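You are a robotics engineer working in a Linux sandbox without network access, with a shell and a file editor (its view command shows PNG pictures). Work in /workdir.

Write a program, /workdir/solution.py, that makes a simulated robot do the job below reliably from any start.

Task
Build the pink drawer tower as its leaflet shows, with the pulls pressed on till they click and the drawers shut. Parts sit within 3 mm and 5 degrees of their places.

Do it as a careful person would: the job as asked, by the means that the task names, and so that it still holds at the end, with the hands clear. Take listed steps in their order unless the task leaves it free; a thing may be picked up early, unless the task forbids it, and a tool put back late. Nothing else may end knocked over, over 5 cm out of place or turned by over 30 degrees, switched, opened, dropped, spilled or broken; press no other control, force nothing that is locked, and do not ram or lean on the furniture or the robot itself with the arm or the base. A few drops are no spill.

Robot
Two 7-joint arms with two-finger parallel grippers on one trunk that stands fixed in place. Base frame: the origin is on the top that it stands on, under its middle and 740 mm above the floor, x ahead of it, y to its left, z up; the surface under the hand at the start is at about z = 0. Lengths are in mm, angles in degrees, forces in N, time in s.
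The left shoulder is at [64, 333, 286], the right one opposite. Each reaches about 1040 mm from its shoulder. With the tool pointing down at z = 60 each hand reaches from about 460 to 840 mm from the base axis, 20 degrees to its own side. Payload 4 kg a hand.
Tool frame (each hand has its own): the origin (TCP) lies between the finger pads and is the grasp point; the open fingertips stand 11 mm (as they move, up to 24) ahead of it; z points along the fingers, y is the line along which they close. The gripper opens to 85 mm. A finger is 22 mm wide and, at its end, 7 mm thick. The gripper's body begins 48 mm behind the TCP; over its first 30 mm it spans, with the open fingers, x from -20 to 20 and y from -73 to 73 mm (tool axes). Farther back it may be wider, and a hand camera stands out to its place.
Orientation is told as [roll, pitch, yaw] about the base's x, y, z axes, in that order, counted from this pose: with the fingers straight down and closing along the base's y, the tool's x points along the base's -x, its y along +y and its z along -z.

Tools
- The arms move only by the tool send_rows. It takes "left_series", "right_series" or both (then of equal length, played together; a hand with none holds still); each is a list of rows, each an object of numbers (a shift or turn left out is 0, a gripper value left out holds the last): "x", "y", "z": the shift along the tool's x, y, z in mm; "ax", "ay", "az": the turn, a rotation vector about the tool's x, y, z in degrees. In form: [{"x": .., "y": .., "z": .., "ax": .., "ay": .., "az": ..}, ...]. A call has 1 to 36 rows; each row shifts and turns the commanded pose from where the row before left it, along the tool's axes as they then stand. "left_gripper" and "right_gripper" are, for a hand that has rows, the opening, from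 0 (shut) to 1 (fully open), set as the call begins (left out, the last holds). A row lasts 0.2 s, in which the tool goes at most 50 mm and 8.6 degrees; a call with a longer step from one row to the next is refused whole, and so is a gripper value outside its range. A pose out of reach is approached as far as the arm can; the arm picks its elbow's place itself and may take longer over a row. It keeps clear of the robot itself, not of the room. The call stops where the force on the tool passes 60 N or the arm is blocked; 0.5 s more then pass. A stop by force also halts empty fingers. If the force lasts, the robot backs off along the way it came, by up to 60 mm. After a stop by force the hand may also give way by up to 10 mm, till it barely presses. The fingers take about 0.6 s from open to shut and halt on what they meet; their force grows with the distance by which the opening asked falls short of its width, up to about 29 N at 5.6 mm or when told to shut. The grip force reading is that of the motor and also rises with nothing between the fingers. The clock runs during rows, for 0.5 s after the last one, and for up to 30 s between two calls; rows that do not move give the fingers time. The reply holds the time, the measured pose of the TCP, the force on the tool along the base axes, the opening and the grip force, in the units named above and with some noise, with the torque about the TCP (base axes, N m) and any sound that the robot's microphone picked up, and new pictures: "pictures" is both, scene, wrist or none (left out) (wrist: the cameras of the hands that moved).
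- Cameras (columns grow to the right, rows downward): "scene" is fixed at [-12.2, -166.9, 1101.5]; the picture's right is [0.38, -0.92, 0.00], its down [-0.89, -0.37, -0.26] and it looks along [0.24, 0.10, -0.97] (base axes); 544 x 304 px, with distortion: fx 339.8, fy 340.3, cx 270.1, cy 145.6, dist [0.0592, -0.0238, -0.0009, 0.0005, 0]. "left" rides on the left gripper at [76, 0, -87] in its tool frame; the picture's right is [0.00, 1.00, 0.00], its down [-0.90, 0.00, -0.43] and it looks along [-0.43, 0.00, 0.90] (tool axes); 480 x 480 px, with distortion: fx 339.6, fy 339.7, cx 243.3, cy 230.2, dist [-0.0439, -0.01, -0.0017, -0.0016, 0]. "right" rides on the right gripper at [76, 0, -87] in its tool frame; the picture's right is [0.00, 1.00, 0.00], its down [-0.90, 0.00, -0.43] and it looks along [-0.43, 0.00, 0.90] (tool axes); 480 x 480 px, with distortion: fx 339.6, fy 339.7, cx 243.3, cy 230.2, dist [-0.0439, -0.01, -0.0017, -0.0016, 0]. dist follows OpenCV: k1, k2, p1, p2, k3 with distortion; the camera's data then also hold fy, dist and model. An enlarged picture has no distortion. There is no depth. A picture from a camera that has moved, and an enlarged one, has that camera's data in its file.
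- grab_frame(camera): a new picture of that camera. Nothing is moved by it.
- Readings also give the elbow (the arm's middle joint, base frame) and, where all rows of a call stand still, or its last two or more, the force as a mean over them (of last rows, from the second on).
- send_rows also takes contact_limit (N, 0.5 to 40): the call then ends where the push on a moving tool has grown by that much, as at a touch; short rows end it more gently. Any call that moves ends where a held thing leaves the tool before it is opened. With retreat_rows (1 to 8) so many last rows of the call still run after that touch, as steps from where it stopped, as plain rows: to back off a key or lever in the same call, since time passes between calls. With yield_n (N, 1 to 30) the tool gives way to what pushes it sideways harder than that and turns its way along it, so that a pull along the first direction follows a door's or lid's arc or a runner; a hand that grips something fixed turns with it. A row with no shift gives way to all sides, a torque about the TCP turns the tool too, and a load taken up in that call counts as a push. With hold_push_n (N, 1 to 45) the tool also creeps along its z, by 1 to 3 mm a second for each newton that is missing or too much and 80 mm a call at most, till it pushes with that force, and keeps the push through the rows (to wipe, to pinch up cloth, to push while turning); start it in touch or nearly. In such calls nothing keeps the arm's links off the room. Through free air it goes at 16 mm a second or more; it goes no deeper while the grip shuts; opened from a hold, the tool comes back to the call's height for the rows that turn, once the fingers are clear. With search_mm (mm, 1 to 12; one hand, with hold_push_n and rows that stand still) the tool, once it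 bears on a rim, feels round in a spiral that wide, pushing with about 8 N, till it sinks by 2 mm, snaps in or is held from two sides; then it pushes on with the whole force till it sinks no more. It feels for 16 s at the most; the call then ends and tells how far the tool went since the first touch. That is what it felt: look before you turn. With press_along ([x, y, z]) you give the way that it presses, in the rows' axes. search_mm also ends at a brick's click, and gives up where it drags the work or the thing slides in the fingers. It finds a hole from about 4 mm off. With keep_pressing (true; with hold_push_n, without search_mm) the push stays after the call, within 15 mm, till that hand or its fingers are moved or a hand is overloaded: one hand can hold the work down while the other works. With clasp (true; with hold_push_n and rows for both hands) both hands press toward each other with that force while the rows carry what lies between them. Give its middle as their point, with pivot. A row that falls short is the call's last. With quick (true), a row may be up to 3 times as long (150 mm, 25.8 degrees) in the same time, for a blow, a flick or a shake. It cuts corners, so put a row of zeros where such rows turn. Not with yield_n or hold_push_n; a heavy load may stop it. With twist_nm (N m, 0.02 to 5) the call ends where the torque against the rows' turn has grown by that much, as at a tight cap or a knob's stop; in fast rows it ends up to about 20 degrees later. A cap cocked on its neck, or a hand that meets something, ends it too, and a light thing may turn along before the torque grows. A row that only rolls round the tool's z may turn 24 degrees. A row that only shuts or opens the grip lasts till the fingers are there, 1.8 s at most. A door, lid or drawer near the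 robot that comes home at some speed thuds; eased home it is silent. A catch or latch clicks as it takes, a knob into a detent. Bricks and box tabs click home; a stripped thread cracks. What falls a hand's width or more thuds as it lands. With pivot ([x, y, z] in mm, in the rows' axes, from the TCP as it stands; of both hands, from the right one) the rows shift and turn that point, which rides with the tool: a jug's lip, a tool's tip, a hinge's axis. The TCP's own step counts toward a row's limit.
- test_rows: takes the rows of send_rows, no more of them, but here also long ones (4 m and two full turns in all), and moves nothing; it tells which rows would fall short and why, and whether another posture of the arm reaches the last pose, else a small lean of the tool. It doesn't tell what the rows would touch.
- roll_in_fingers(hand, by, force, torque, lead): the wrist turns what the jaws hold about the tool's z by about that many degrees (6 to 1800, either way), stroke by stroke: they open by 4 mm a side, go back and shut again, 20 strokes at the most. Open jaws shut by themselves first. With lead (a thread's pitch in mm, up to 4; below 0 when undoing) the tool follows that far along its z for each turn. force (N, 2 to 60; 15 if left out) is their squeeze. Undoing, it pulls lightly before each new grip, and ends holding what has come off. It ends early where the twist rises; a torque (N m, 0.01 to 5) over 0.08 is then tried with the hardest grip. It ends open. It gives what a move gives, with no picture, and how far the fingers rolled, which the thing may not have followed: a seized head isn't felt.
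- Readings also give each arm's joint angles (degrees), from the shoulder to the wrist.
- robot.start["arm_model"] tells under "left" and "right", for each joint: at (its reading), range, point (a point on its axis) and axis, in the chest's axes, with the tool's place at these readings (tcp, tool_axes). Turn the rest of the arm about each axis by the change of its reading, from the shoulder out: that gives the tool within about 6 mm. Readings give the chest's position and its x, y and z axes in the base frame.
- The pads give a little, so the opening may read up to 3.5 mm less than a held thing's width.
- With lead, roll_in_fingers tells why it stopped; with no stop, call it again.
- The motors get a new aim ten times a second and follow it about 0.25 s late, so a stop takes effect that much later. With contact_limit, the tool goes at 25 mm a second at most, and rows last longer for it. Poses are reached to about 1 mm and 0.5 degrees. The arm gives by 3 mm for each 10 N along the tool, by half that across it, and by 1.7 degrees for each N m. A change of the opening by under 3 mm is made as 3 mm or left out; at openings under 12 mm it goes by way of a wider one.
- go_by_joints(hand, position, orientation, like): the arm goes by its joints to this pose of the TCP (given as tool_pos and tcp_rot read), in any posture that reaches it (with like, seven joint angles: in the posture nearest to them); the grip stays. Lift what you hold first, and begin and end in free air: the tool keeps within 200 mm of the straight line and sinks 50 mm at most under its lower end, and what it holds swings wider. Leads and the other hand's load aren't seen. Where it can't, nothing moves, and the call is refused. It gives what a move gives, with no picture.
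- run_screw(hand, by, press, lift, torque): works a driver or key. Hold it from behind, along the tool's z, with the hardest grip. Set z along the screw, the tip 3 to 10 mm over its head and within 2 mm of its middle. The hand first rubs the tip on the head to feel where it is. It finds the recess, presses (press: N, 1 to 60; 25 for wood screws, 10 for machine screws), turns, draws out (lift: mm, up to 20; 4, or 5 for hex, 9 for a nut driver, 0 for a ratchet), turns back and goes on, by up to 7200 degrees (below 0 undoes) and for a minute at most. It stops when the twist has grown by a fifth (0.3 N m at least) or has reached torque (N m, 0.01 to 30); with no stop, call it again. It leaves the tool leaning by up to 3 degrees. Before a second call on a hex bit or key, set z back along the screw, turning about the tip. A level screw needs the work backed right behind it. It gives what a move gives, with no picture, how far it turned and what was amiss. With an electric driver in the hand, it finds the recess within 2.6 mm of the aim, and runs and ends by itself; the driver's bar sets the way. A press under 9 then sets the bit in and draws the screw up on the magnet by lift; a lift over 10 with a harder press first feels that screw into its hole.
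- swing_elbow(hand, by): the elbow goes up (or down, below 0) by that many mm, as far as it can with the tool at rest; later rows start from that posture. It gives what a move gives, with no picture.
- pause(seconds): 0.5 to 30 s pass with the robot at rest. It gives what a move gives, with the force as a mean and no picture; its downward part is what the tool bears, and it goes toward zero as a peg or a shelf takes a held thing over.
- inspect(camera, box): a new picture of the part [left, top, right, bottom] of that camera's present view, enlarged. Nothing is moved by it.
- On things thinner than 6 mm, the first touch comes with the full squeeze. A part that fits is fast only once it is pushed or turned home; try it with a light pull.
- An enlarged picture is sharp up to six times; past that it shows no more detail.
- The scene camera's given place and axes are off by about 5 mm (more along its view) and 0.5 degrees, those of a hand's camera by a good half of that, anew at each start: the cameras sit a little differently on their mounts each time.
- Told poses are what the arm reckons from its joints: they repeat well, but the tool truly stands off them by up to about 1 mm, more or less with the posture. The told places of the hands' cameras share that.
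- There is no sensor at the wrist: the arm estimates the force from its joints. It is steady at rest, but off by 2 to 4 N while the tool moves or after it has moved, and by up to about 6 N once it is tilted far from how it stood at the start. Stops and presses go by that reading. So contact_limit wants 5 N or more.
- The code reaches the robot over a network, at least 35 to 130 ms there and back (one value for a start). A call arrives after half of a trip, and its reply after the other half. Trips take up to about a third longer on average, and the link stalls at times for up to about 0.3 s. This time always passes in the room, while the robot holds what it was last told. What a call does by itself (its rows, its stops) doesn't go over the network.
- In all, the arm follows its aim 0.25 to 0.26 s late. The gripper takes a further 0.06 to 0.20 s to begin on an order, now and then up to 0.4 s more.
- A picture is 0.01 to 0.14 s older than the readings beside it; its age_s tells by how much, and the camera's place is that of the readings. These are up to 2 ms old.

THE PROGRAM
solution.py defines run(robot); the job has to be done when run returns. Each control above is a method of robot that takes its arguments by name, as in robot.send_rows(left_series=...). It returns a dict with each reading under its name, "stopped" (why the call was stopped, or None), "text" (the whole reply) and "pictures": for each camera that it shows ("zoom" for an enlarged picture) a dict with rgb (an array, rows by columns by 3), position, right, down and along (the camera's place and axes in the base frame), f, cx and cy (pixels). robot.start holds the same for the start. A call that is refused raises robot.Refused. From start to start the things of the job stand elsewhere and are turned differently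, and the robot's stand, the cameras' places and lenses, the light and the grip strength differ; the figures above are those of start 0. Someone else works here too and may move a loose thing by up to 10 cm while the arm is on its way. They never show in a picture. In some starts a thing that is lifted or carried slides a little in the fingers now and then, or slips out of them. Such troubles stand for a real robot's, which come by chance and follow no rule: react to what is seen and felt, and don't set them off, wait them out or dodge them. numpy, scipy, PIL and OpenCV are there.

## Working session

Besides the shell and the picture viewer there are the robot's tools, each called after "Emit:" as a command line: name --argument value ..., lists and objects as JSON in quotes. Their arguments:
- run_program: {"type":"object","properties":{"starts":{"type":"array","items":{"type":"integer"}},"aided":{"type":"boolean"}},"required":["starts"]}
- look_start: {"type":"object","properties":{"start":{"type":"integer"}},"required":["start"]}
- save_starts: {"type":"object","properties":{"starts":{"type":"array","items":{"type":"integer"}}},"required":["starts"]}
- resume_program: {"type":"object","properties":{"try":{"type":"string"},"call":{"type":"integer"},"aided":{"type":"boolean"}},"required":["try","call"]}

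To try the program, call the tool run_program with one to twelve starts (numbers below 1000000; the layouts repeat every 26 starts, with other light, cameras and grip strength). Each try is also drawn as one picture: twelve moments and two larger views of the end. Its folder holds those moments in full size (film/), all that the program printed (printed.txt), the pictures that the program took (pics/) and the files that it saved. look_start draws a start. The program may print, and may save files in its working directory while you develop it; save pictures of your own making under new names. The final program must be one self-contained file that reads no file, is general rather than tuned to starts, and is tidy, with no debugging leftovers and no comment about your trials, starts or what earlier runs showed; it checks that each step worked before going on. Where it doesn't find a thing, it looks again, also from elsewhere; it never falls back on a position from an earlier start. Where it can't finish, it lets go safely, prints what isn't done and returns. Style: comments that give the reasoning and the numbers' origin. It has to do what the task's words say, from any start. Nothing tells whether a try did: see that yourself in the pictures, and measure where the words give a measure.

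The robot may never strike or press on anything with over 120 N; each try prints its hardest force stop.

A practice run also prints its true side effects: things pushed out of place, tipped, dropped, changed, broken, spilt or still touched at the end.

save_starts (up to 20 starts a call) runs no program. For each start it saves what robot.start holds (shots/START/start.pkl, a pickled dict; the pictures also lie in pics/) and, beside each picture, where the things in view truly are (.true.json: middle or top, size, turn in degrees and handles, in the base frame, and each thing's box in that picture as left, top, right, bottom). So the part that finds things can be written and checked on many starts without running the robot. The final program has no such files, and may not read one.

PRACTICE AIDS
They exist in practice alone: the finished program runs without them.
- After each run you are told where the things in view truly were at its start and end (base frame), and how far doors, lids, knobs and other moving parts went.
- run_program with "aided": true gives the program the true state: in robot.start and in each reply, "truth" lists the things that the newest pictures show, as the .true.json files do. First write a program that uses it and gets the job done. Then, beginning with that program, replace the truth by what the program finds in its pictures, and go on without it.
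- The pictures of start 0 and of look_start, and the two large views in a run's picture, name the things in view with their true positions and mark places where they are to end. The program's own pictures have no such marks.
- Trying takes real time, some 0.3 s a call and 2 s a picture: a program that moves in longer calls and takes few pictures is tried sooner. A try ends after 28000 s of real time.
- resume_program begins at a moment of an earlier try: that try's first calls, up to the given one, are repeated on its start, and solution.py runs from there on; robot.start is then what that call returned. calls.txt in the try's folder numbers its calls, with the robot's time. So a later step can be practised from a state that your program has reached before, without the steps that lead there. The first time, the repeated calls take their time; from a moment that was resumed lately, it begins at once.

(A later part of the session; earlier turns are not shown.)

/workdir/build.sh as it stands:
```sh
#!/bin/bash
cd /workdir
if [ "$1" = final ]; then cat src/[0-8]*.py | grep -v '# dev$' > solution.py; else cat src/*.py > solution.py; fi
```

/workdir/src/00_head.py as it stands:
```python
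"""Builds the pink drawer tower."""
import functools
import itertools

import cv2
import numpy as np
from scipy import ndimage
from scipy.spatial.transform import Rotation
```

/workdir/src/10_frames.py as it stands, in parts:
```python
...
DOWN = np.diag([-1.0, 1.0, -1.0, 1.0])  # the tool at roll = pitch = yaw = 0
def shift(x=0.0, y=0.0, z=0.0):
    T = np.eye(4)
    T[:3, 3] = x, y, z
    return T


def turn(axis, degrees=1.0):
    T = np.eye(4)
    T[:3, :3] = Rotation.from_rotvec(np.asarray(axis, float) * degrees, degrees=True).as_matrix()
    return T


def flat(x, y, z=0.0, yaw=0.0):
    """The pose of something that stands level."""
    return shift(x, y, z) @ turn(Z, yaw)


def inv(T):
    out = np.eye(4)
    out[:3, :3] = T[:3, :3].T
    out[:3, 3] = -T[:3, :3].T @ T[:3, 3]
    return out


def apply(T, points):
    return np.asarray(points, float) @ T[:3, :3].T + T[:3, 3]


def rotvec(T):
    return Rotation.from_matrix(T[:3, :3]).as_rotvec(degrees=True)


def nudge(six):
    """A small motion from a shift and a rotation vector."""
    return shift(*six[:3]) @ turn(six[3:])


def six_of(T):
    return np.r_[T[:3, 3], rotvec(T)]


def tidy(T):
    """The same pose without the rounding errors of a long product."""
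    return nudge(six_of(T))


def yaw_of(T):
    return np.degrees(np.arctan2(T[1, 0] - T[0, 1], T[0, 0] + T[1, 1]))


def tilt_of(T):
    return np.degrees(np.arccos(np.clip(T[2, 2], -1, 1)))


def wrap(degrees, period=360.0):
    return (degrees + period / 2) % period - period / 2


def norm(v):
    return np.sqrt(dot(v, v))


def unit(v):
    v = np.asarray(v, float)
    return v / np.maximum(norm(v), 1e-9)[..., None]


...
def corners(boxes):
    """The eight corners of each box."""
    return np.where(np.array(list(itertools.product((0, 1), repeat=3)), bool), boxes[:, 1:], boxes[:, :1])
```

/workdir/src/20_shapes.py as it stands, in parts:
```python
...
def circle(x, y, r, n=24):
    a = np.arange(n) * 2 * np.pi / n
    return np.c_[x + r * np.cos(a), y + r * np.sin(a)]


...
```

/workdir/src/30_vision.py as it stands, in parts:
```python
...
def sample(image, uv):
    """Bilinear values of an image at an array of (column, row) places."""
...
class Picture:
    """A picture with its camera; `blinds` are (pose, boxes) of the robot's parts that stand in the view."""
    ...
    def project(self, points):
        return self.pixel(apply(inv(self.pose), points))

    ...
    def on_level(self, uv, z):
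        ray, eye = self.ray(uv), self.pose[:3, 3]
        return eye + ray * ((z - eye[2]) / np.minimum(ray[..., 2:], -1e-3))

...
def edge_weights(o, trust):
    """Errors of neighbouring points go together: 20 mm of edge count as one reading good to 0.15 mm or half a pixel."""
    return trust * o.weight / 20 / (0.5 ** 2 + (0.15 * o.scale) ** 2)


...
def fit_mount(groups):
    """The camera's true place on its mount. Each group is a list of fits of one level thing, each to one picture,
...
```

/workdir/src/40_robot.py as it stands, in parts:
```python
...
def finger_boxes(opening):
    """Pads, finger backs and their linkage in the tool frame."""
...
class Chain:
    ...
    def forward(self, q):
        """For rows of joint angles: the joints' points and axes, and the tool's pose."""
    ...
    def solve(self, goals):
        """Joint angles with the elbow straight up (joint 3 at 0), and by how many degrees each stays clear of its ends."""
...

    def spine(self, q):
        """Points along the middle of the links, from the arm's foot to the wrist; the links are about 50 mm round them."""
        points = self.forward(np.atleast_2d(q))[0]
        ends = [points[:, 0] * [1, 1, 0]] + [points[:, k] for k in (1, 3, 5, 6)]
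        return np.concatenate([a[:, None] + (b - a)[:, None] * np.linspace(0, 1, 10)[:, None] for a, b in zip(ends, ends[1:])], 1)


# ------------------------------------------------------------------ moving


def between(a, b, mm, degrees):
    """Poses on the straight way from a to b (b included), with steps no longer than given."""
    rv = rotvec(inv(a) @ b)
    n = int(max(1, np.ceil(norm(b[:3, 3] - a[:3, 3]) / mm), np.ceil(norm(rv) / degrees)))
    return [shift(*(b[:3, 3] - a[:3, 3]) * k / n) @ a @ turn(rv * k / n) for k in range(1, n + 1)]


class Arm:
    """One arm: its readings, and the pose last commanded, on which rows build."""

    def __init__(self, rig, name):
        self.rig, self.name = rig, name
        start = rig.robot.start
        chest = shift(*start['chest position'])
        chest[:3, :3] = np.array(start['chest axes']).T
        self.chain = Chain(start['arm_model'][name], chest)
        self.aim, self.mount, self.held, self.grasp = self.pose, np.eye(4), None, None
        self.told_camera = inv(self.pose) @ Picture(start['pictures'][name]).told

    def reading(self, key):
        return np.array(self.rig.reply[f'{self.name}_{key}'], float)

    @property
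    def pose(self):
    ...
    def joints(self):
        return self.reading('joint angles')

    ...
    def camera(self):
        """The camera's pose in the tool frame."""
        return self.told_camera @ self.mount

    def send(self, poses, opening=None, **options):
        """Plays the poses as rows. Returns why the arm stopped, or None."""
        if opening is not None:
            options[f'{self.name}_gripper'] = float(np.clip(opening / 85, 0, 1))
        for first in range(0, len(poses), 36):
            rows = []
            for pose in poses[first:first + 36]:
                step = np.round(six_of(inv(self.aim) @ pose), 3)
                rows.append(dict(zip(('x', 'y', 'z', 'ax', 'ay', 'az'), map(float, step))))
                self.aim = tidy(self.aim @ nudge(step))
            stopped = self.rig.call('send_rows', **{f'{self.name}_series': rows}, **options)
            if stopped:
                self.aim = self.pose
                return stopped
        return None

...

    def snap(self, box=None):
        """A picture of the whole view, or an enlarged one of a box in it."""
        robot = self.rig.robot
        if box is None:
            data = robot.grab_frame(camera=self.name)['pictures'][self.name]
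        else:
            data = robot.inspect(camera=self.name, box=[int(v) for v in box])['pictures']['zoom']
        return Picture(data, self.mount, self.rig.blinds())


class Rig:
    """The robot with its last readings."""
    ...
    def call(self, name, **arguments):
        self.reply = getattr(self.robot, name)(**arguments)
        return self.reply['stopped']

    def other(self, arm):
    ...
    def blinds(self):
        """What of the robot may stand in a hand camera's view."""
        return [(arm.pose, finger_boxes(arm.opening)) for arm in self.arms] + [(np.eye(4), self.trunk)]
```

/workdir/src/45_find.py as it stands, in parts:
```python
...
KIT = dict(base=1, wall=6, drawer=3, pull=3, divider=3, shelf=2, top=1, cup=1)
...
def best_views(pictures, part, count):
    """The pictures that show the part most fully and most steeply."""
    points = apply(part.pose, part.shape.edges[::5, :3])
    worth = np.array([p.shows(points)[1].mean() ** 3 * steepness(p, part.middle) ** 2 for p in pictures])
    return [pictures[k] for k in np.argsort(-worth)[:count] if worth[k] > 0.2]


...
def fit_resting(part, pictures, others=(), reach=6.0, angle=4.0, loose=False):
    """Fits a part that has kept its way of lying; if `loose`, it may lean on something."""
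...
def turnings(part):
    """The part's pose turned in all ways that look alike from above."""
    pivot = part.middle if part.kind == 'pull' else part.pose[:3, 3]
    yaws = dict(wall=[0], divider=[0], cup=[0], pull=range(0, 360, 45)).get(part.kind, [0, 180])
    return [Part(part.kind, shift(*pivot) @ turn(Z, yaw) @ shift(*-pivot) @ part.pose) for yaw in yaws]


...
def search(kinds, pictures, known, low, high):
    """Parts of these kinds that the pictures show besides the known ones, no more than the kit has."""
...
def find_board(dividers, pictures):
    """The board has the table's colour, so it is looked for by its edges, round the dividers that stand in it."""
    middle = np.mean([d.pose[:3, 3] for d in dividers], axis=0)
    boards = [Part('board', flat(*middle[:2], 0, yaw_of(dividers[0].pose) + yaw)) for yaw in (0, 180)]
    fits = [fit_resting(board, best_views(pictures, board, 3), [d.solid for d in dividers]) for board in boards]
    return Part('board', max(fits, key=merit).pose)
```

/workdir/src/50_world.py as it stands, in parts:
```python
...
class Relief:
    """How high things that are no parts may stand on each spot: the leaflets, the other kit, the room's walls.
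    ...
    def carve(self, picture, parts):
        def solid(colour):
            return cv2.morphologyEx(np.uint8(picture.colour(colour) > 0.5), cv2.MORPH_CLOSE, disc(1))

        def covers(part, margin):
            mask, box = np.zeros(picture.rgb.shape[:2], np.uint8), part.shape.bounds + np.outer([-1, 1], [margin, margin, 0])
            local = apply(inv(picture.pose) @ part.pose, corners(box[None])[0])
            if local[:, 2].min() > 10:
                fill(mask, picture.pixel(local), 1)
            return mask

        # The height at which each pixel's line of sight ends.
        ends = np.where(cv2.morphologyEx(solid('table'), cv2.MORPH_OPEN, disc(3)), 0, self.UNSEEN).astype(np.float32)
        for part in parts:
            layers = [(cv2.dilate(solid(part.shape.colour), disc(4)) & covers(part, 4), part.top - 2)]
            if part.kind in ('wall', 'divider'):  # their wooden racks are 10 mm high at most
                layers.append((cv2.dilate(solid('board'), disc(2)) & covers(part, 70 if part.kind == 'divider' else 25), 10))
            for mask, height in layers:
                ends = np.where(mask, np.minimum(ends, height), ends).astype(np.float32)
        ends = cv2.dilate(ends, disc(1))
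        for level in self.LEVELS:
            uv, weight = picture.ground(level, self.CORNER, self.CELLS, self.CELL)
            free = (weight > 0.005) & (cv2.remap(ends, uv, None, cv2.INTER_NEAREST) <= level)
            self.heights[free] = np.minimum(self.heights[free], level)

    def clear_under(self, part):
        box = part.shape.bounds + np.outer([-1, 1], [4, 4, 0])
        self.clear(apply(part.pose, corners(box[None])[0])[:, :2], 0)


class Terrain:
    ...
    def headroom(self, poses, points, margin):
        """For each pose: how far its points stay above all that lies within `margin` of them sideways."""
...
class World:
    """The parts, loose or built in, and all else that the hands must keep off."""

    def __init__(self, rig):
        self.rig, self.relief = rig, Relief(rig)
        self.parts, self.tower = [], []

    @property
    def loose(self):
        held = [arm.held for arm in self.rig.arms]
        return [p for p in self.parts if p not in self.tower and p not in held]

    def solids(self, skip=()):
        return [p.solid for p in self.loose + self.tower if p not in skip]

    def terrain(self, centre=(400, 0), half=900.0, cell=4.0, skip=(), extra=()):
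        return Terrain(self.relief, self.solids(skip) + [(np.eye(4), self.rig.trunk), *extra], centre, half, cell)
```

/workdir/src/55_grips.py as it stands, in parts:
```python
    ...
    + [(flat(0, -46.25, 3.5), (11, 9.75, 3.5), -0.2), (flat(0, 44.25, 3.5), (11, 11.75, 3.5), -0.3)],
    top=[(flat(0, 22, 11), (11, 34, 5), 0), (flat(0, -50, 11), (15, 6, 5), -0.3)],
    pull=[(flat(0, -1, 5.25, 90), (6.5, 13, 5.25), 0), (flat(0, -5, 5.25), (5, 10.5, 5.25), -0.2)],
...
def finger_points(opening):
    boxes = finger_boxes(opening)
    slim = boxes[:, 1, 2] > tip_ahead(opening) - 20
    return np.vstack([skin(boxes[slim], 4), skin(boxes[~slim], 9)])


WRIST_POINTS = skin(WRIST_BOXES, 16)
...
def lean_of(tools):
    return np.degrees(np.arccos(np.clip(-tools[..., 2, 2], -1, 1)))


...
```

```bash
cd /workdir && python3 - <<'EOF'
s=open('src/55_grips.py').read()
s=s.replace("top=[(flat(0, 22, 11), (11, 34, 5), 0), (flat(0, -50, 11), (15, 6, 5), -0.3)]","top=[(flat(0, -4.5, 11), (11, 9.2, 5), 0), (flat(0, 21.2, 11), (11, 34.8, 5), -0.1), (flat(0, -49.2, 11), (15, 6.8, 5), -0.4)]")
open('src/55_grips.py','w').write(s)
s=open('src/40_robot.py').read()
a=s.index("    def spine(self"); b=s.index("# ------------------------------------------------------------------ moving")
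s=s[:a]+'''    def spine(self, q):
        """Points along the middle of the arm from its foot to its fingers; all of it lies within 55 mm of them."""
        points, _, tool = self.forward(np.atleast_2d(q))
        ends = [points[:, 0] * [1, 1, 0]] + [points[:, k] for k in (1, 3, 5, 6)] + [apply_each(tool, p) for p in ([50, 0, -120], [0, 0, -20])]
        return np.concatenate([a[:, None] + (b - a)[:, None] * np.linspace(0, 1, 8)[:, None] for a, b in zip(ends, ends[1:])], 1)

    def polar(self, pose):
        """Bearing from the shoulder, distance from it and height."""
        x, y = pose[:2, 3] - self.shoulder[:2]
        return np.array([np.degrees(np.arctan2(y, x)), np.hypot(x, y), pose[2, 3]])

    def at_polar(self, pose, bearing, radius, z):
        pose = pose.copy()
        pose[:3, 3] = apply(flat(*self.shoulder[:2], z, bearing), [radius, 0, 0])
        return pose

    def swing(self, a, b, roll):
        """Poses from a to b round the shoulder; the hand turns the way that the last joint, now at `roll`, allows."""
        q = self.solve([a, b])[0]
        q[0, 6] = roll + wrap(q[0, 6] - roll)
        start, end = self.polar(a), self.polar(b)
        way = np.hypot(np.radians(end[0] - start[0]) * max(start[1], end[1]), norm(end[1:] - start[1:]))
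        steps = int(max(way / 30, abs(q[1] - q[0]).max() / 8, (abs(q[1] - q[0]) @ [1, 0, 0, 0, 1, 0, 1] + norm(rotvec(inv(a) @ b))) / 16)) + 1
        shares = np.arange(1, steps) / steps
        tools = self.forward(q[0] + shares[:, None] * (q[1] - q[0]))[2] if steps > 1 else []
        return [self.at_polar(tool, *(start + s * (end - start))) for tool, s in zip(tools, shares)] + [b]


def apply_each(poses, point):
    return poses[:, :3, :3] @ np.asarray(point, float) + poses[:, :3, 3]


'''+s[b:]
a=s.index("    def send(self"); b=s.index("    def snap(self")
s=s[:a]+'''    @property
    def points(self):
        """Points on the hand and on what it holds, in the tool frame."""
        load = [apply(self.grasp, self.held.shape.edges[::2, :3])] if self.held else []
        return np.vstack([finger_points(2 * round(self.opening / 2)), WRIST_POINTS] + load)

    def send(self, poses, opening=None, **options):
        """Plays the poses as rows. Returns why the arm stopped, or None."""
        if opening is not None:
            options[f'{self.name}_gripper'] = float(np.clip(opening / 85, 0, 1))
        poses = [p for a, b in zip([self.aim] + poses, poses) for p in between(a, b, 48, 8.4)]
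        for first in range(0, len(poses), 36):
            rows = []
            for pose in poses[first:first + 36]:
                step = np.round(six_of(inv(self.aim) @ pose), 3)
                rows.append(dict(zip(('x', 'y', 'z', 'ax', 'ay', 'az'), map(float, step))))
                self.aim = tidy(self.aim @ nudge(step))
            stopped = self.rig.call('send_rows', **{f'{self.name}_series': rows}, **options)
            if stopped or 'hold_push_n' in options:
                self.aim = self.pose
            if stopped:
                return stopped
        return None

    def line(self, goal, mm=25.0, **options):
        return self.send(between(self.aim, goal, mm, 7.0), **options)

    def slide(self, by, mm=25.0, **options):
        return self.line(shift(*by) @ self.aim, mm, **options)

    def settle(self, goal, mm=0.35, degrees=0.3):
        """The joints have play, so the aim is shifted till the reading meets the goal."""
        for _ in range(4):
            miss = six_of(inv(self.pose) @ goal)
            if norm(miss[:3]) < mm and norm(miss[3:]) < degrees:
                break
            self.send([self.aim @ nudge(0.8 * miss)] * 2)

    def fingers(self, opening):
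        """The fingers need 0.6 s and may start 0.6 s late; the call itself adds 0.5 s."""
        return self.send([self.aim] * 4, opening)

'''+s[b:]
s=s.replace('''        return self.reply['stopped']
''','''        log_call(self, name, arguments)  # dev
        return self.reply['stopped']
''')
s=s.replace("        return [(arm.pose, finger_boxes(arm.opening)) for arm in self.arms]","        return [(arm.pose, finger_boxes(arm.width if arm.held else arm.opening)) for arm in self.arms]")
s=s.replace("self.aim, self.mount, self.held, self.grasp = self.pose, np.eye(4), None, None","self.aim, self.mount = self.pose, np.eye(4)\n        self.held, self.grasp, self.width = None, None, None  # the part in the hand, its pose there and its width")
open('src/40_robot.py','w').write(s)
EOF
cat > src/60_travel.py <<'EOF'


# ------------------------------------------------------------------ getting about


class Setback(Exception):
    """A step didn't work out, but may at another try."""


def tool_at(heading, pitch):
    """The tool pointing down, its camera on the side away from `heading`; a pitch leans the camera towards the vertical."""
    return turn(Z, heading) @ turn(Y, pitch) @ DOWN


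class Pilot:
    """Moves the arms through free air."""

    def __init__(self, world):
        self.world, self.rig, self.parked = world, world.rig, set()

    def unfold(self):
        """Draws each hand up and back along its own arm, where the way must be free, and sets its elbow upright."""
        for arm in self.rig.arms:
            bearing, radius, z = arm.chain.polar(arm.aim)
            arm.slide(25 * Z)
            arm.line(arm.chain.at_polar(arm.aim, bearing, min(radius, 330), 400))
        for arm in self.rig.arms:
            self.straighten(arm, 0)
            self.parked.add(arm)

    def straighten(self, arm, roll=None):
        """Brings the arm into the posture that the plans count on."""
        q = arm.chain.solve([arm.aim])[0][0]
        goal = arm.aim if roll is None else arm.aim @ turn(Z, roll - q[6])
        q = arm.chain.solve([goal])[0][0]
        angles = Rotation.from_matrix((goal @ DOWN)[:3, :3]).as_euler('xyz', degrees=True)
        try:
            self.rig.call('go_by_joints', hand=arm.name, position=goal[:3, 3].tolist(), orientation=angles.tolist(), like=q.tolist())
        except self.rig.robot.Refused as refusal:
            log('straighten refused', refusal)  # dev
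            self.rig.call('swing_elbow', hand=arm.name, by=200)
        arm.aim = arm.pose

    def route(self, arm, goal, terrain):
        """The lowest way to the goal that keeps 15 mm over everything: up, round the shoulder and down."""
        chain, start, points = arm.chain, arm.aim, arm.points
        snug = min(2, *terrain.headroom([start, goal], points, 4)) - 1

        def clear(poses, margin, air):
            q, room = chain.solve(poses)
            return room.min() > 1 and np.all(abs(np.diff(q[:, 6])) < 60) and terrain.headroom(poses, points, margin).min() >= air

        straight = [start] + between(start, goal, 12, 5)
        if norm(rotvec(inv(start) @ goal)) < 25 and len(straight) < 16 and clear(straight, 8, 8):
            return between(start, goal, 25, 7)
        ends = chain.polar(start), chain.polar(goal)
        for margin, (rise, draw) in itertools.product((24, 12, 4), self.DETOURS):
            height = max(start[2, 3], goal[2, 3]) + rise
            a, b = (chain.at_polar(pose, bearing, radius + np.clip(400 - radius, -draw, draw), height)
                    for pose, (bearing, radius, _) in zip((start, goal), ends))
            if terrain.headroom([a, b], points, margin).min() < 15 or chain.solve([a, b])[1].min() < 1:
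                continue
            across = chain.swing(a, b, arm.joints[6])
            # Slanting legs begin with a lift, to come out from between the neighbours.
            up, down = (between(p, shift(z=min(40, height - p[2, 3])) @ p, 25, 7) for p in (start, goal))
            up, down = up + between(up[-1], a, 25, 7), down + between(down[-1], b, 25, 7)
            if clear([a] + across, margin, 15) and clear([start] + up, 4, snug) and clear([goal] + down, 4, snug):
                return up + across + down[::-1] + [goal]
        return None

    DETOURS = sorted(itertools.product((0, 30, 70, 120, 190, 270), (0, 70, 160, 300)), key=lambda d: d[0] + 0.6 * d[1])

    @staticmethod
    def gap(spines, others):
        """The air between two arms."""
        return spatial.cKDTree(others.reshape(-1, 3)).query(spines.reshape(-1, 3))[0].min() - 110

    def make_way(self, arm, poses):
        """Parks the other arm high, near its own shoulder and as far as may be from these poses of `arm`."""
        other = self.rig.other(arm)
        spines = arm.chain.spine(arm.chain.solve(poses)[0])
        if other in self.parked and self.gap(spines, other.chain.spine(other.joints)) > 50:
            return
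        terrain, side = self.world.terrain(), np.sign(other.chain.shoulder[1])
        spots = np.array([other.chain.at_polar(tool_at(side * bearing + 180 + roll, 0), side * bearing, radius, 420)
                          for bearing in range(-40, 110, 10) for radius in (290, 380) for roll in (-90, 0, 90)])
        q, room = other.chain.solve(spots)
        worth = np.array([min(self.gap(spines, spine), 220) for spine in other.chain.spine(q)]) - 0.1 * abs(q - other.joints).max(1)
        fit = (room > 10) & (terrain.headroom(spots, other.points, 24) > 30)
        for k in [k for k in np.argsort(-worth) if fit[k]][:6]:
            path = self.route(other, spots[k], terrain)
            if path and self.gap(other.chain.spine(other.chain.solve(path)[0]), arm.chain.spine(arm.joints)) > 0:
                self.follow(other, path)
                self.parked.add(other)
                return
        raise Setback('the other arm has nowhere to go')

    def follow(self, arm, path):
        stopped = arm.send(path)
        miss = six_of(inv(arm.pose) @ path[-1])
        if stopped or norm(miss[:3]) > 5 or norm(miss[3:]) > 3:
            arm.aim = arm.pose
            raise Setback(f'the {arm.name} arm did not arrive: {stopped}')
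        if abs(arm.joints[2]) > 25 and abs(arm.joints[4]) > 8:
            self.rig.call('swing_elbow', hand=arm.name, by=100)  # the elbow has drifted aside
            arm.aim = arm.pose

    def go(self, arm, goal, beyond=()):
        """Takes the arm to a pose in free air; `beyond` are poses that it will go on to."""
        path = self.route(arm, goal, self.world.terrain())
        if path is None:
            raise Setback(f'no way for the {arm.name} arm')
        self.make_way(arm, [arm.aim] + path + list(beyond))
        self.parked.discard(arm)
        self.follow(arm, path)

    def above(self, arm, pose, least=25.0):
        """The pose raised till the hand and its load are in free air."""
        terrain = self.world.terrain(pose[:3, 3], 360, 2.0)
        rises = [max(least, 16 - terrain.headroom(pose, arm.points, margin)[0]) for margin in (12, 6, 2)]
        return shift(z=next((r for r in rises if r < 140), 70)) @ pose

    def view(self, arms, target, distance, turned=None, unlike=()):
        """Takes a hand camera to where it sees the target from about `distance`, steeply and clear of the fingers.
        The hand is turned as `turned` if that can be, and otherwise than the poses `unlike`."""
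        terrain, choices = self.world.terrain(), []
        for arm in arms:
            tools = [tool_at(heading, pitch) for heading in range(0, 360, 20) for pitch in (-20, 0, 14, 32, 50)]
            tools = np.array(tools + ([] if turned is None else [turned]))
            sight = tools[:, :3, :3] @ arm.camera[:3, :3] @ unit([0, -0.2, 1])
            cost = 5 * (1 + sight[:, 2]) + (lean_of(tools) / 60) ** 2 - 3.0 * (np.arange(len(tools)) == 90)
            for pose in unlike:
                cost += 2 * np.maximum(tools[:, :3, 0] @ pose[:3, 0], 0) ** 2
            for stretch in (1, 1.25, 1.55, 0.85):
                poses = tools.copy()
                poses[:, :3, 3] = target - stretch * distance * sight - tools[:, :3, :3] @ arm.camera[:3, 3]
                q, room = arm.chain.solve(poses)
                total = cost + 3 * abs(np.log(stretch)) + abs(q - arm.joints).max(1) / 500 + np.maximum(1 - room / 25, 0)
                total += 0.4 * (terrain.headroom(poses, arm.points, 24) < 20) + 0.3 * (arm in self.parked)
                fit = (room > 6) & (sight[:, 2] < -0.7) & (terrain.headroom(poses, arm.points, 12) > 16)
                choices += [(c, arm, pose) for c, pose in zip(total[fit], poses[fit])]
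        for _, arm, pose in sorted(choices, key=lambda c: c[0])[:8]:
            if self.route(arm, pose, terrain):
                self.go(arm, pose)
                return arm
        return None
EOF
cat > src/65_survey.py <<'EOF'


# ------------------------------------------------------------------ the first look round


def look_at(arm, points):
    """A picture of these points, enlarged if they fill only part of the view."""
    uv = arm.foresee(arm.pose).project(points)
    middle, half = (uv.min(0) + uv.max(0)) / 2, max(np.ptp(uv, axis=0).max() / 2 + 10, 40)
    if half > 170:
        return arm.snap()
    middle = np.clip(middle, half, arm.sample.size - half - 1)
    return arm.snap(np.r_[middle - half, middle + half])


def around(part, margin=12.0):
    return apply(part.pose, corners((part.shape.bounds + np.outer([-1, 1], [margin, margin, 0]))[None])[0])


class Scout:
    """Finds the parts and keeps track of them."""

    PITCH, HEIGHT = 170.0, 420.0  # pictures from this height and this far apart show each spot steeply about three times

    def __init__(self, pilot):
        self.pilot, self.world, self.rig = pilot, pilot.world, pilot.rig
        self.nodes = np.array([(x, y, 0) for x in 140 + self.PITCH * np.arange(4) for y in self.PITCH * np.arange(-5, 6)])

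    def tour(self, nodes):
        """Pictures of these spots, each arm taking those on its side."""
        pictures = []
        for arm in sorted(self.rig.arms, key=lambda a: a in self.pilot.parked):
            mine = [n for n in nodes if (n[1] > 0) == (arm.chain.shoulder[1] > 0)]
            while mine:
                node = mine.pop(int(np.argmin([norm(n - arm.aim[:3, 3]) for n in mine])))
                if self.world.relief.near_table(node):
                    looker = self.pilot.view([arm], node, self.HEIGHT) or self.pilot.view([self.rig.other(arm)], node, self.HEIGHT)
                    if looker:
                        pictures.append(looker.snap())
                        self.world.relief.carve(pictures[-1], self.world.parts)
        return pictures

    def missing(self):
        return [kind for kind in KIT if sum(p.kind == kind for p in self.world.parts) < KIT[kind]]

    def survey(self):
        """Looks round the hands' first places, then round each part found, and farther out while any is missing."""
        world, start = self.world, self.rig.robot.start
        hints, reach, todo = np.array([arm.pose[:3, 3] * [1, 1, 0] for arm in self.rig.arms]), 260, self.nodes
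        for data in start['pictures'].values():
            world.relief.carve(Picture(data, blinds=self.rig.blinds()), [])
        self.pilot.unfold()
        pictures = [arm.snap() for arm in self.rig.arms]
        for picture in pictures:
            world.relief.carve(picture, [])
        while reach < 700:
            near = norm(todo[:, None] - hints).min(1) < reach
            fresh, todo = self.tour(todo[near]), todo[~near]
            pictures += fresh
            if fresh and self.missing():
                world.parts += search(self.missing(), pictures, world.parts, *self.bounds(pictures))
                log('found', collections.Counter(p.kind for p in world.parts))  # dev
            if not fresh and not self.missing():
                break
            hints = np.array([p.middle * [1, 1, 0] for p in world.parts] or hints)
            reach = 150 if fresh else reach + self.PITCH
        for arm in self.rig.arms:
            self.calibrate(arm)
        # Now that the cameras' places are known, the same pictures tell more.
        for picture in pictures:
            picture.mount = picture.arm.mount
        for part in world.parts:
            part.pose = fit_resting(part, best_views(pictures, part, 3), world.solids([part])).pose
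        world.parts += search(self.missing(), pictures, world.parts, *self.bounds(pictures))
        dividers = [p for p in world.parts if p.kind == 'divider']
        world.parts += [find_board(dividers, pictures)] if dividers else []
        world.relief = Relief(self.rig)
        for picture in pictures:
            world.relief.carve(picture, world.parts)
        for part in world.parts:
            world.relief.clear_under(part)
        log_world(world)  # dev

    @staticmethod
    def bounds(pictures):
        spots = np.array([p.on_level(p.size * [0.5, 0.35], 0)[:2] for p in pictures])
        return np.maximum(spots.min(0) - 220, [-40, -1000]), spots.max(0) + 220

    def calibrate(self, arm):
        """Finds how the camera really sits on the hand, from views of one plate with the hand turned four ways."""
        plates = [p for p in self.world.parts if p.kind in ('base', 'shelf', 'top', 'drawer')]
        for plate in sorted(plates, key=lambda p: abs(arm.chain.polar(p.pose)[1] - 430) + abs(p.pose[0, 3] - 320) + 80 * (p.kind == 'drawer'))[:3]:
            pictures, poses = [], []
            while len(poses) < 4 and self.pilot.view([arm], plate.middle, 230, unlike=poses):
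                poses.append(arm.pose)
                pictures.append(look_at(arm, around(plate, 15)))
            trials = [[fit_resting(p, [picture], reach=9, loose=True) for picture in pictures] for p in turnings(plate)]
            fits = [f for f in max(trials, key=lambda t: sum(map(merit, t))) if f.match > 0.3]
            log('calibrate', arm.name, plate.kind, [round(sum(map(merit, t))) for t in trials], [round(f.match, 2) for f in fits])  # dev
            if len(fits) >= 3:
                arm.mount, (plate.pose,) = fit_mount([fits])
                log('  mount', np.round(six_of(arm.mount), 2), 'plate', np.round(six_of(plate.pose), 2))  # dev
                return
        raise Setback(f'the {arm.name} camera could not be calibrated')
EOF
python3 - <<'EOF'
s=open('/workdir/src/40_robot.py').read()
s=s.replace("        self.told_camera = inv(self.pose) @ Picture(start['pictures'][name]).told\n","        self.sample = Picture(start['pictures'][name])\n        self.told_camera = inv(self.pose) @ self.sample.told\n")
s=s.replace('''        return Picture(data, self.mount, self.rig.blinds())
''','''        picture = Picture(data, self.mount, self.rig.blinds())
        picture.arm = self
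        return picture

    def foresee(self, pose):
        """What the camera would have in view with the tool at this pose."""
        picture = copy.copy(self.sample)
        picture.told, picture.mount = pose @ self.told_camera, self.mount
        picture.blinds = [(pose, finger_boxes(self.width if self.held else self.opening))]
        return picture
''')
open('/workdir/src/40_robot.py','w').write(s)
s=open('/workdir/src/50_world.py').read()
s=s.replace('''    def clear_under''','''    def near_table(self, point):
        """Whether any table has been seen within 60 mm of the point."""
        col, row = np.int32((point[:2] - self.CORNER) / self.CELL)
        return self.heights[row - 12:row + 13, col - 12:col + 13].min() == 0

    def clear_under''')
s=s.replace("racks are 10 mm high at most","racks are 12 mm high at most")
open('/workdir/src/50_world.py','w').write(s)
s=open('/workdir/src/00_head.py').read()
s=s.replace("import functools","import collections  # dev\nimport copy\nimport functools").replace("import ndimage","import ndimage, spatial")
open('/workdir/src/00_head.py','w').write(s)
EOF
cat > src/90_dev.py <<'EOF'


import time, pickle, traceback
_T0, _LOG, _N = time.time(), [], [0, 0, 0.0]
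np.set_printoptions(suppress=True, linewidth=200)

def log(*a):
    if not _LOG: _LOG.append(open('log.txt', 'w'))
    print(f'[{time.time() - _T0:4.0f} {_N[2]:5.0f}]', *a, file=_LOG[0], flush=True)

def log_call(rig, name, arguments):
    _N[0] += 1; r = rig.reply; _N[2] = r.get('t', 0)
    hand = arguments.get('hand') or ('left' if 'left_series' in arguments else 'right')
    opts = {k: (round(v, 2) if isinstance(v, float) else v) for k, v in arguments.items() if not k.endswith('series') and k not in ('hand', 'like', 'position', 'orientation')}
    extra = {k: v for k, v in r.items() if k not in ('text', 'pictures', 'stopped', 't') and not k.startswith(('left', 'right', 'chest'))}
    log('   .', name[:5], hand[0], len(arguments.get(hand + '_series', [])), opts or '', r[hand + '_tool_pos'], r[hand + '_tcp_rot'], 'F', r[hand + '_force'], 'w', r[hand + '_gripper_width'],
        'q', np.round(r[hand + '_joint angles']).astype(int).tolist(), extra or '', ('STOP ' + r['stopped']) if r['stopped'] else '')
    known = ('t:', 'left_', 'right_', 'chest ')
    for line in r['text'].splitlines():
        if line.strip() and not line.startswith(known) and line != r['stopped']: log('   TEXT', line[:300])

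def log_world(world):
    for p in world.parts: log('  part', p.kind, np.round(p.pose[:3, 3], 1), round(yaw_of(p.pose), 1), round(tilt_of(p.pose), 1), round(float(getattr(p, 'match', 0)), 2))
    h = world.terrain((400, 0), 700, 2.0).heights
    v = np.interp(h, [0, 12, 50, 100, 300, 2000], [0, 50, 110, 160, 225, 255]).astype(np.uint8)
    cv2.imwrite('terrain.png', cv2.applyColorMap(np.ascontiguousarray(v.T[::-1, ::-1]), cv2.COLORMAP_TURBO)[140:590])

def log_fit(name, *fits):
    _N[1] += 1
    ims = {}
    for fit in fits:
        for o, targets, w in fit.pairs:
            p = o.picture
            im = ims.setdefault(id(p), cv2.resize(p.rgb[:, :, ::-1], None, fx=1.5, fy=1.5, interpolation=cv2.INTER_CUBIC))
            trust = w / edge_weights(o, 1.0)
            for uv, t in zip(o.uv, trust):
                cv2.circle(im, tuple(np.round(((uv + .5) * 1.5 - .5) * 8).astype(int)), 7, (0, 255, 0) if t > 0.3 else (255, 80, 0), -1, cv2.LINE_AA, 3)
    for k, im in enumerate(ims.values()): cv2.imwrite(f'f{_N[1]:03d}_{name}{k}.jpg', im, [cv2.IMWRITE_JPEG_QUALITY, 88])
    log(f'  fit f{_N[1]:03d} {name}', *[f'match {f.match:.2f} seen {f.seen:.0f} doubt {np.round(f.doubt, 2)}' for f in fits])

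def run(robot):
    rig = Rig(robot); world = World(rig); scout = Scout(Pilot(world))
    try:
        scout.survey()
    except Exception:
        log(traceback.format_exc()); print(traceback.format_exc()[-600:])
    pickle.dump(([(p.kind, p.pose) for p in world.parts], world.relief.heights), open('world.pkl', 'wb'))
EOF
./build.sh && python3 -c "import solution"
```

```text
(no output)
```

Emit:
run_program --starts '[15,8,18]'

```text
start 15: the program ran to its end; ended at 21 s after 8 calls; force stops 0; side effects: none; picture: runs/011_start15/film.png
truly, at the start (base frame, mm): tower base middle [346.0, 5.0, 9.0], turned -90.0 degrees; side wall middle [287.0, 140.0, 33.0], turned -80.0 degrees; side wall middle [279.0, 179.0, 33.0], turned -80.0 degrees; tower drawer middle [184.0, -95.0, 15.0], turned 150.0 degrees; drawer divider middle [411.0, -274.0, 17.0], turned -90.0 degrees; tower shelf middle [447.0, 169.0, 9.0], turned -87.0 degrees; side wall middle [272.0, 219.0, 33.0], turned -80.0 degrees; side wall middle [265.0, 258.0, 33.0], turned -80.0 degrees; tower drawer middle [243.0, -250.0, 15.0], turned -92.0 degrees; drawer divider middle [455.0, -274.0, 17.0], turned -90.0 degrees; tower shelf middle [547.0, 314.0, 9.0], turned 168.0 degrees; side wall middle [258.0, 297.0, 33.0], turned -80.0 degrees; side wall middle [251.0, 337.0, 33.0], turned -80.0 degrees; tower drawer middle [435.0, -150.0, 15.0], turned 2.0 degrees; drawer divider middle [499.0, -274.0, 17.0], turned -90.0 degrees; tower top middle [480.0, -2.0, 8.0], turned -90.0 degrees
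truly, at the end (base frame, mm): tower base middle [346.0, 5.0, 9.0], turned -90.0 degrees; side wall middle [287.0, 140.0, 33.0], turned -80.0 degrees; side wall middle [279.0, 179.0, 33.0], turned -80.0 degrees; tower drawer middle [184.0, -95.0, 15.0], turned 150.0 degrees; drawer divider middle [411.0, -274.0, 17.0], turned -90.0 degrees; tower shelf middle [447.0, 169.0, 9.0], turned -87.0 degrees; side wall middle [272.0, 219.0, 33.0], turned -80.0 degrees; side wall middle [265.0, 258.0, 33.0], turned -80.0 degrees; tower drawer middle [243.0, -250.0, 15.0], turned -92.0 degrees; drawer divider middle [455.0, -274.0, 17.0], turned -90.0 degrees; tower shelf middle [547.0, 314.0, 9.0], turned 168.0 degrees; side wall middle [258.0, 297.0, 33.0], turned -80.0 degrees; side wall middle [251.0, 337.0, 33.0], turned -80.0 degrees; tower drawer middle [435.0, -150.0, 15.0], turned 2.0 degrees; drawer divider middle [499.0, -274.0, 17.0], turned -90.0 degrees; tower top middle [480.0, -2.0, 8.0], turned -90.0 degrees
lot.view([arm], node, self.HEIGHT) or self.pilot.view([self.rig.other(arm)], node, self.HEIGHT)
                                                          ~~~~~~~~~~~~~~~^^^^^^^^^^^^^^^^^^^^^^^^^^^^^^^^^^^^^^^^^^
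  File "solution.py", line 1420, in view
    self.go(arm, pose)
    ~~~~~~~^^^^^^^^^^^
  File "solution.py", line 1389, in go
    self.make_way(arm, [arm.aim] + path + list(beyond))
    ~~~~~~~~~~~~~^^^^^^^^^^^^^^^^^^^^^^^^^^^^^^^^^^^^^^
  File "solution.py", line 1372, in make_way
    raise Setback('the other arm has nowhere to go')
<run_path>.Setback: the other arm has nowhere to go

start 8: the program ran to its end; ended at 212 s after 75 calls; force stops 0; side effects: none; picture: runs/011_start8/film.png
truly, at the start (base frame, mm): tower base middle [302.0, -73.0, 9.0], turned -180.0 degrees; side wall middle [234.0, 31.0, 33.0], turned -102.0 degrees; side wall middle [242.0, 70.0, 33.0], turned -102.0 degrees; tower drawer middle [281.0, -190.0, 15.0], turned -86.0 degrees; drawer divider middle [411.0, -324.0, 17.0], turned -90.0 degrees; tower shelf middle [452.0, 129.0, 9.0], turned -64.0 degrees; side wall middle [251.0, 109.0, 33.0], turned -102.0 degrees; side wall middle [259.0, 148.0, 33.0], turned -102.0 degrees; tower drawer middle [85.0, -197.0, 15.0], turned -158.0 degrees; drawer divider middle [455.0, -324.0, 17.0], turned -90.0 degrees; tower shelf middle [554.0, 314.0, 9.0], turned -24.0 degrees; side wall middle [268.0, 187.0, 33.0], turned -102.0 degrees; side wall middle [277.0, 226.0, 33.0], turned -102.0 degrees; tower drawer middle [446.0, -170.0, 15.0], turned -82.0 degrees; drawer divider middle [499.0, -324.0, 17.0], turned -90.0 degrees; tower top middle [431.0, -54.0, 8.0], turned -86.0 degrees
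truly, at the end (base frame, mm): tower base middle [302.0, -73.0, 9.0], turned -180.0 degrees; side wall middle [234.0, 31.0, 33.0], turned -102.0 degrees; side wall middle [242.0, 70.0, 33.0], turned -102.0 degrees; tower drawer middle [281.0, -190.0, 15.0], turned -86.0 degrees; tower shelf middle [452.0, 129.0, 9.0], turned -64.0 degrees; side wall middle [251.0, 109.0, 33.0], turned -102.0 degrees; side wall middle [259.0, 148.0, 33.0], turned -102.0 degrees; tower drawer middle [85.0, -197.0, 15.0], turned -158.0 degrees; tower shelf middle [554.0, 314.0, 9.0], turned -24.0 degrees; side wall middle [268.0, 187.0, 33.0], turned -102.0 degrees; side wall middle [277.0, 226.0, 33.0], turned -102.0 degrees; tower drawer middle [446.0, -170.0, 15.0], turned -82.0 degrees; drawer divider middle [499.0, -324.0, 17.0], turned -90.0 degrees; tower top middle [431.0, -54.0, 8.0], turned -86.0 degrees; drawer pull middle [624.0, -352.0, 6.0], turned -148.0 degrees; peg board middle [255.0, 129.0, 7.0], turned -102.0 degrees

start 18: the program ran to its end; ended at 68 s after 29 calls; force stops 0; side effects: none; picture: runs/011_start18/film.png
truly, at the start (base frame, mm): tower base middle [319.0, 270.0, 9.0], turned -91.0 degrees; side wall middle [210.0, 371.0, 33.0], turned -101.0 degrees; side wall middle [217.0, 410.0, 33.0], turned -101.0 degrees; tower drawer middle [168.0, 132.0, 15.0], turned 53.0 degrees; drawer divider middle [415.0, 0.0, 17.0], turned -99.0 degrees; tower shelf middle [469.0, 357.0, 9.0], turned -96.0 degrees; side wall middle [225.0, 449.0, 33.0], turned -101.0 degrees; side wall middle [232.0, 489.0, 33.0], turned -101.0 degrees; tower drawer middle [165.0, -41.0, 15.0], turned -40.0 degrees; drawer divider middle [459.0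, -6.0, 17.0], turned -99.0 degrees; tower shelf middle [434.0, 507.0, 9.0], turned 166.0 degrees; side wall middle [240.0, 528.0, 33.0], turned -101.0 degrees; side wall middle [247.0, 567.0, 33.0], turned -101.0 degrees; tower drawer middle [461.0, 121.0, 15.0], turned -88.0 degrees; drawer divider middle [502.0, -13.0, 17.0], turned -99.0 degrees; tower top middle [458.0, 232.0, 8.0], turned -89.0 degrees
truly, at the end (base frame, mm): tower base middle [319.0, 270.0, 9.0], turned -91.0 degrees; side wall middle [210.0, 371.0, 33.0], turned -101.0 degrees; side wall middle [217.0, 410.0, 33.0], turned -101.0 degrees; tower drawer middle [168.0, 132.0, 15.0], turned 53.0 degrees; drawer divider middle [415.0, 0.0, 17.0], turned -99.0 degrees; tower shelf middle [469.0, 357.0, 9.0], turned -96.0 degrees; side wall middle [225.0, 449.0, 33.0], turned -101.0 degrees; side wall middle [232.0, 489.0, 33.0], turned -101.0 degrees; tower drawer middle [165.0, -41.0, 15.0], turned -40.0 degrees; drawer divider middle [459.0, -6.0, 17.0], turned -99.0 degrees; tower shelf middle [434.0, 507.0, 9.0], turned 166.0 degrees; side wall middle [240.0, 528.0, 33.0], turned -101.0 degrees; side wall middle [247.0, 567.0, 33.0], turned -101.0 degrees; tower drawer middle [461.0, 121.0, 15.0], turned -88.0 degrees; drawer divider middle [502.0, -13.0, 17.0], turned -99.0 degrees; tower top middle [458.0, 232.0, 8.0], turned -89.0 degrees
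  File "solution.py", line 1459, in tour
    looker = self.pilot.view([arm], node, self.HEIGHT) or self.pilot.view([self.rig.other(arm)], node, self.HEIGHT)
             ~~~~~~~~~~~~~~~^^^^^^^^^^^^^^^^^^^^^^^^^^
  File "solution.py", line 1420, in view
    self.go(arm, pose)
    ~~~~~~~^^^^^^^^^^^
  File "solution.py", line 1389, in go
    self.make_way(arm, [arm.aim] + path + list(beyond))
    ~~~~~~~~~~~~~^^^^^^^^^^^^^^^^^^^^^^^^^^^^^^^^^^^^^^
  File "solution.py", line 1372, in make_way
    raise Setback('the other arm has nowhere to go')
<run_path>.Setback: the other arm has nowhere to go
```

```bash
cd /workdir && wc -l src/*.py && ls runs | tail -20 && ls runs/011_start8
```

```text
   11 src/00_head.py
   98 src/10_frames.py
  217 src/20_shapes.py
  331 src/30_vision.py
  241 src/40_robot.py
  153 src/45_find.py
  102 src/50_world.py
  123 src/55_grips.py
  146 src/60_travel.py
  104 src/65_survey.py
   47 src/90_dev.py
 1573 total
009_start5
009_start6
009_start7
009_start8
009_start9
010_start12
010_start13
010_start14
010_start15
010_start16
010_start17
010_start19
010_start20
010_start22
010_start23
010_start24
010_start25
011_start15
011_start18
011_start8
calls.txt
film
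film.png
log.txt
pics
printed.txt
solution.py
terrain.png
world.pkl
```

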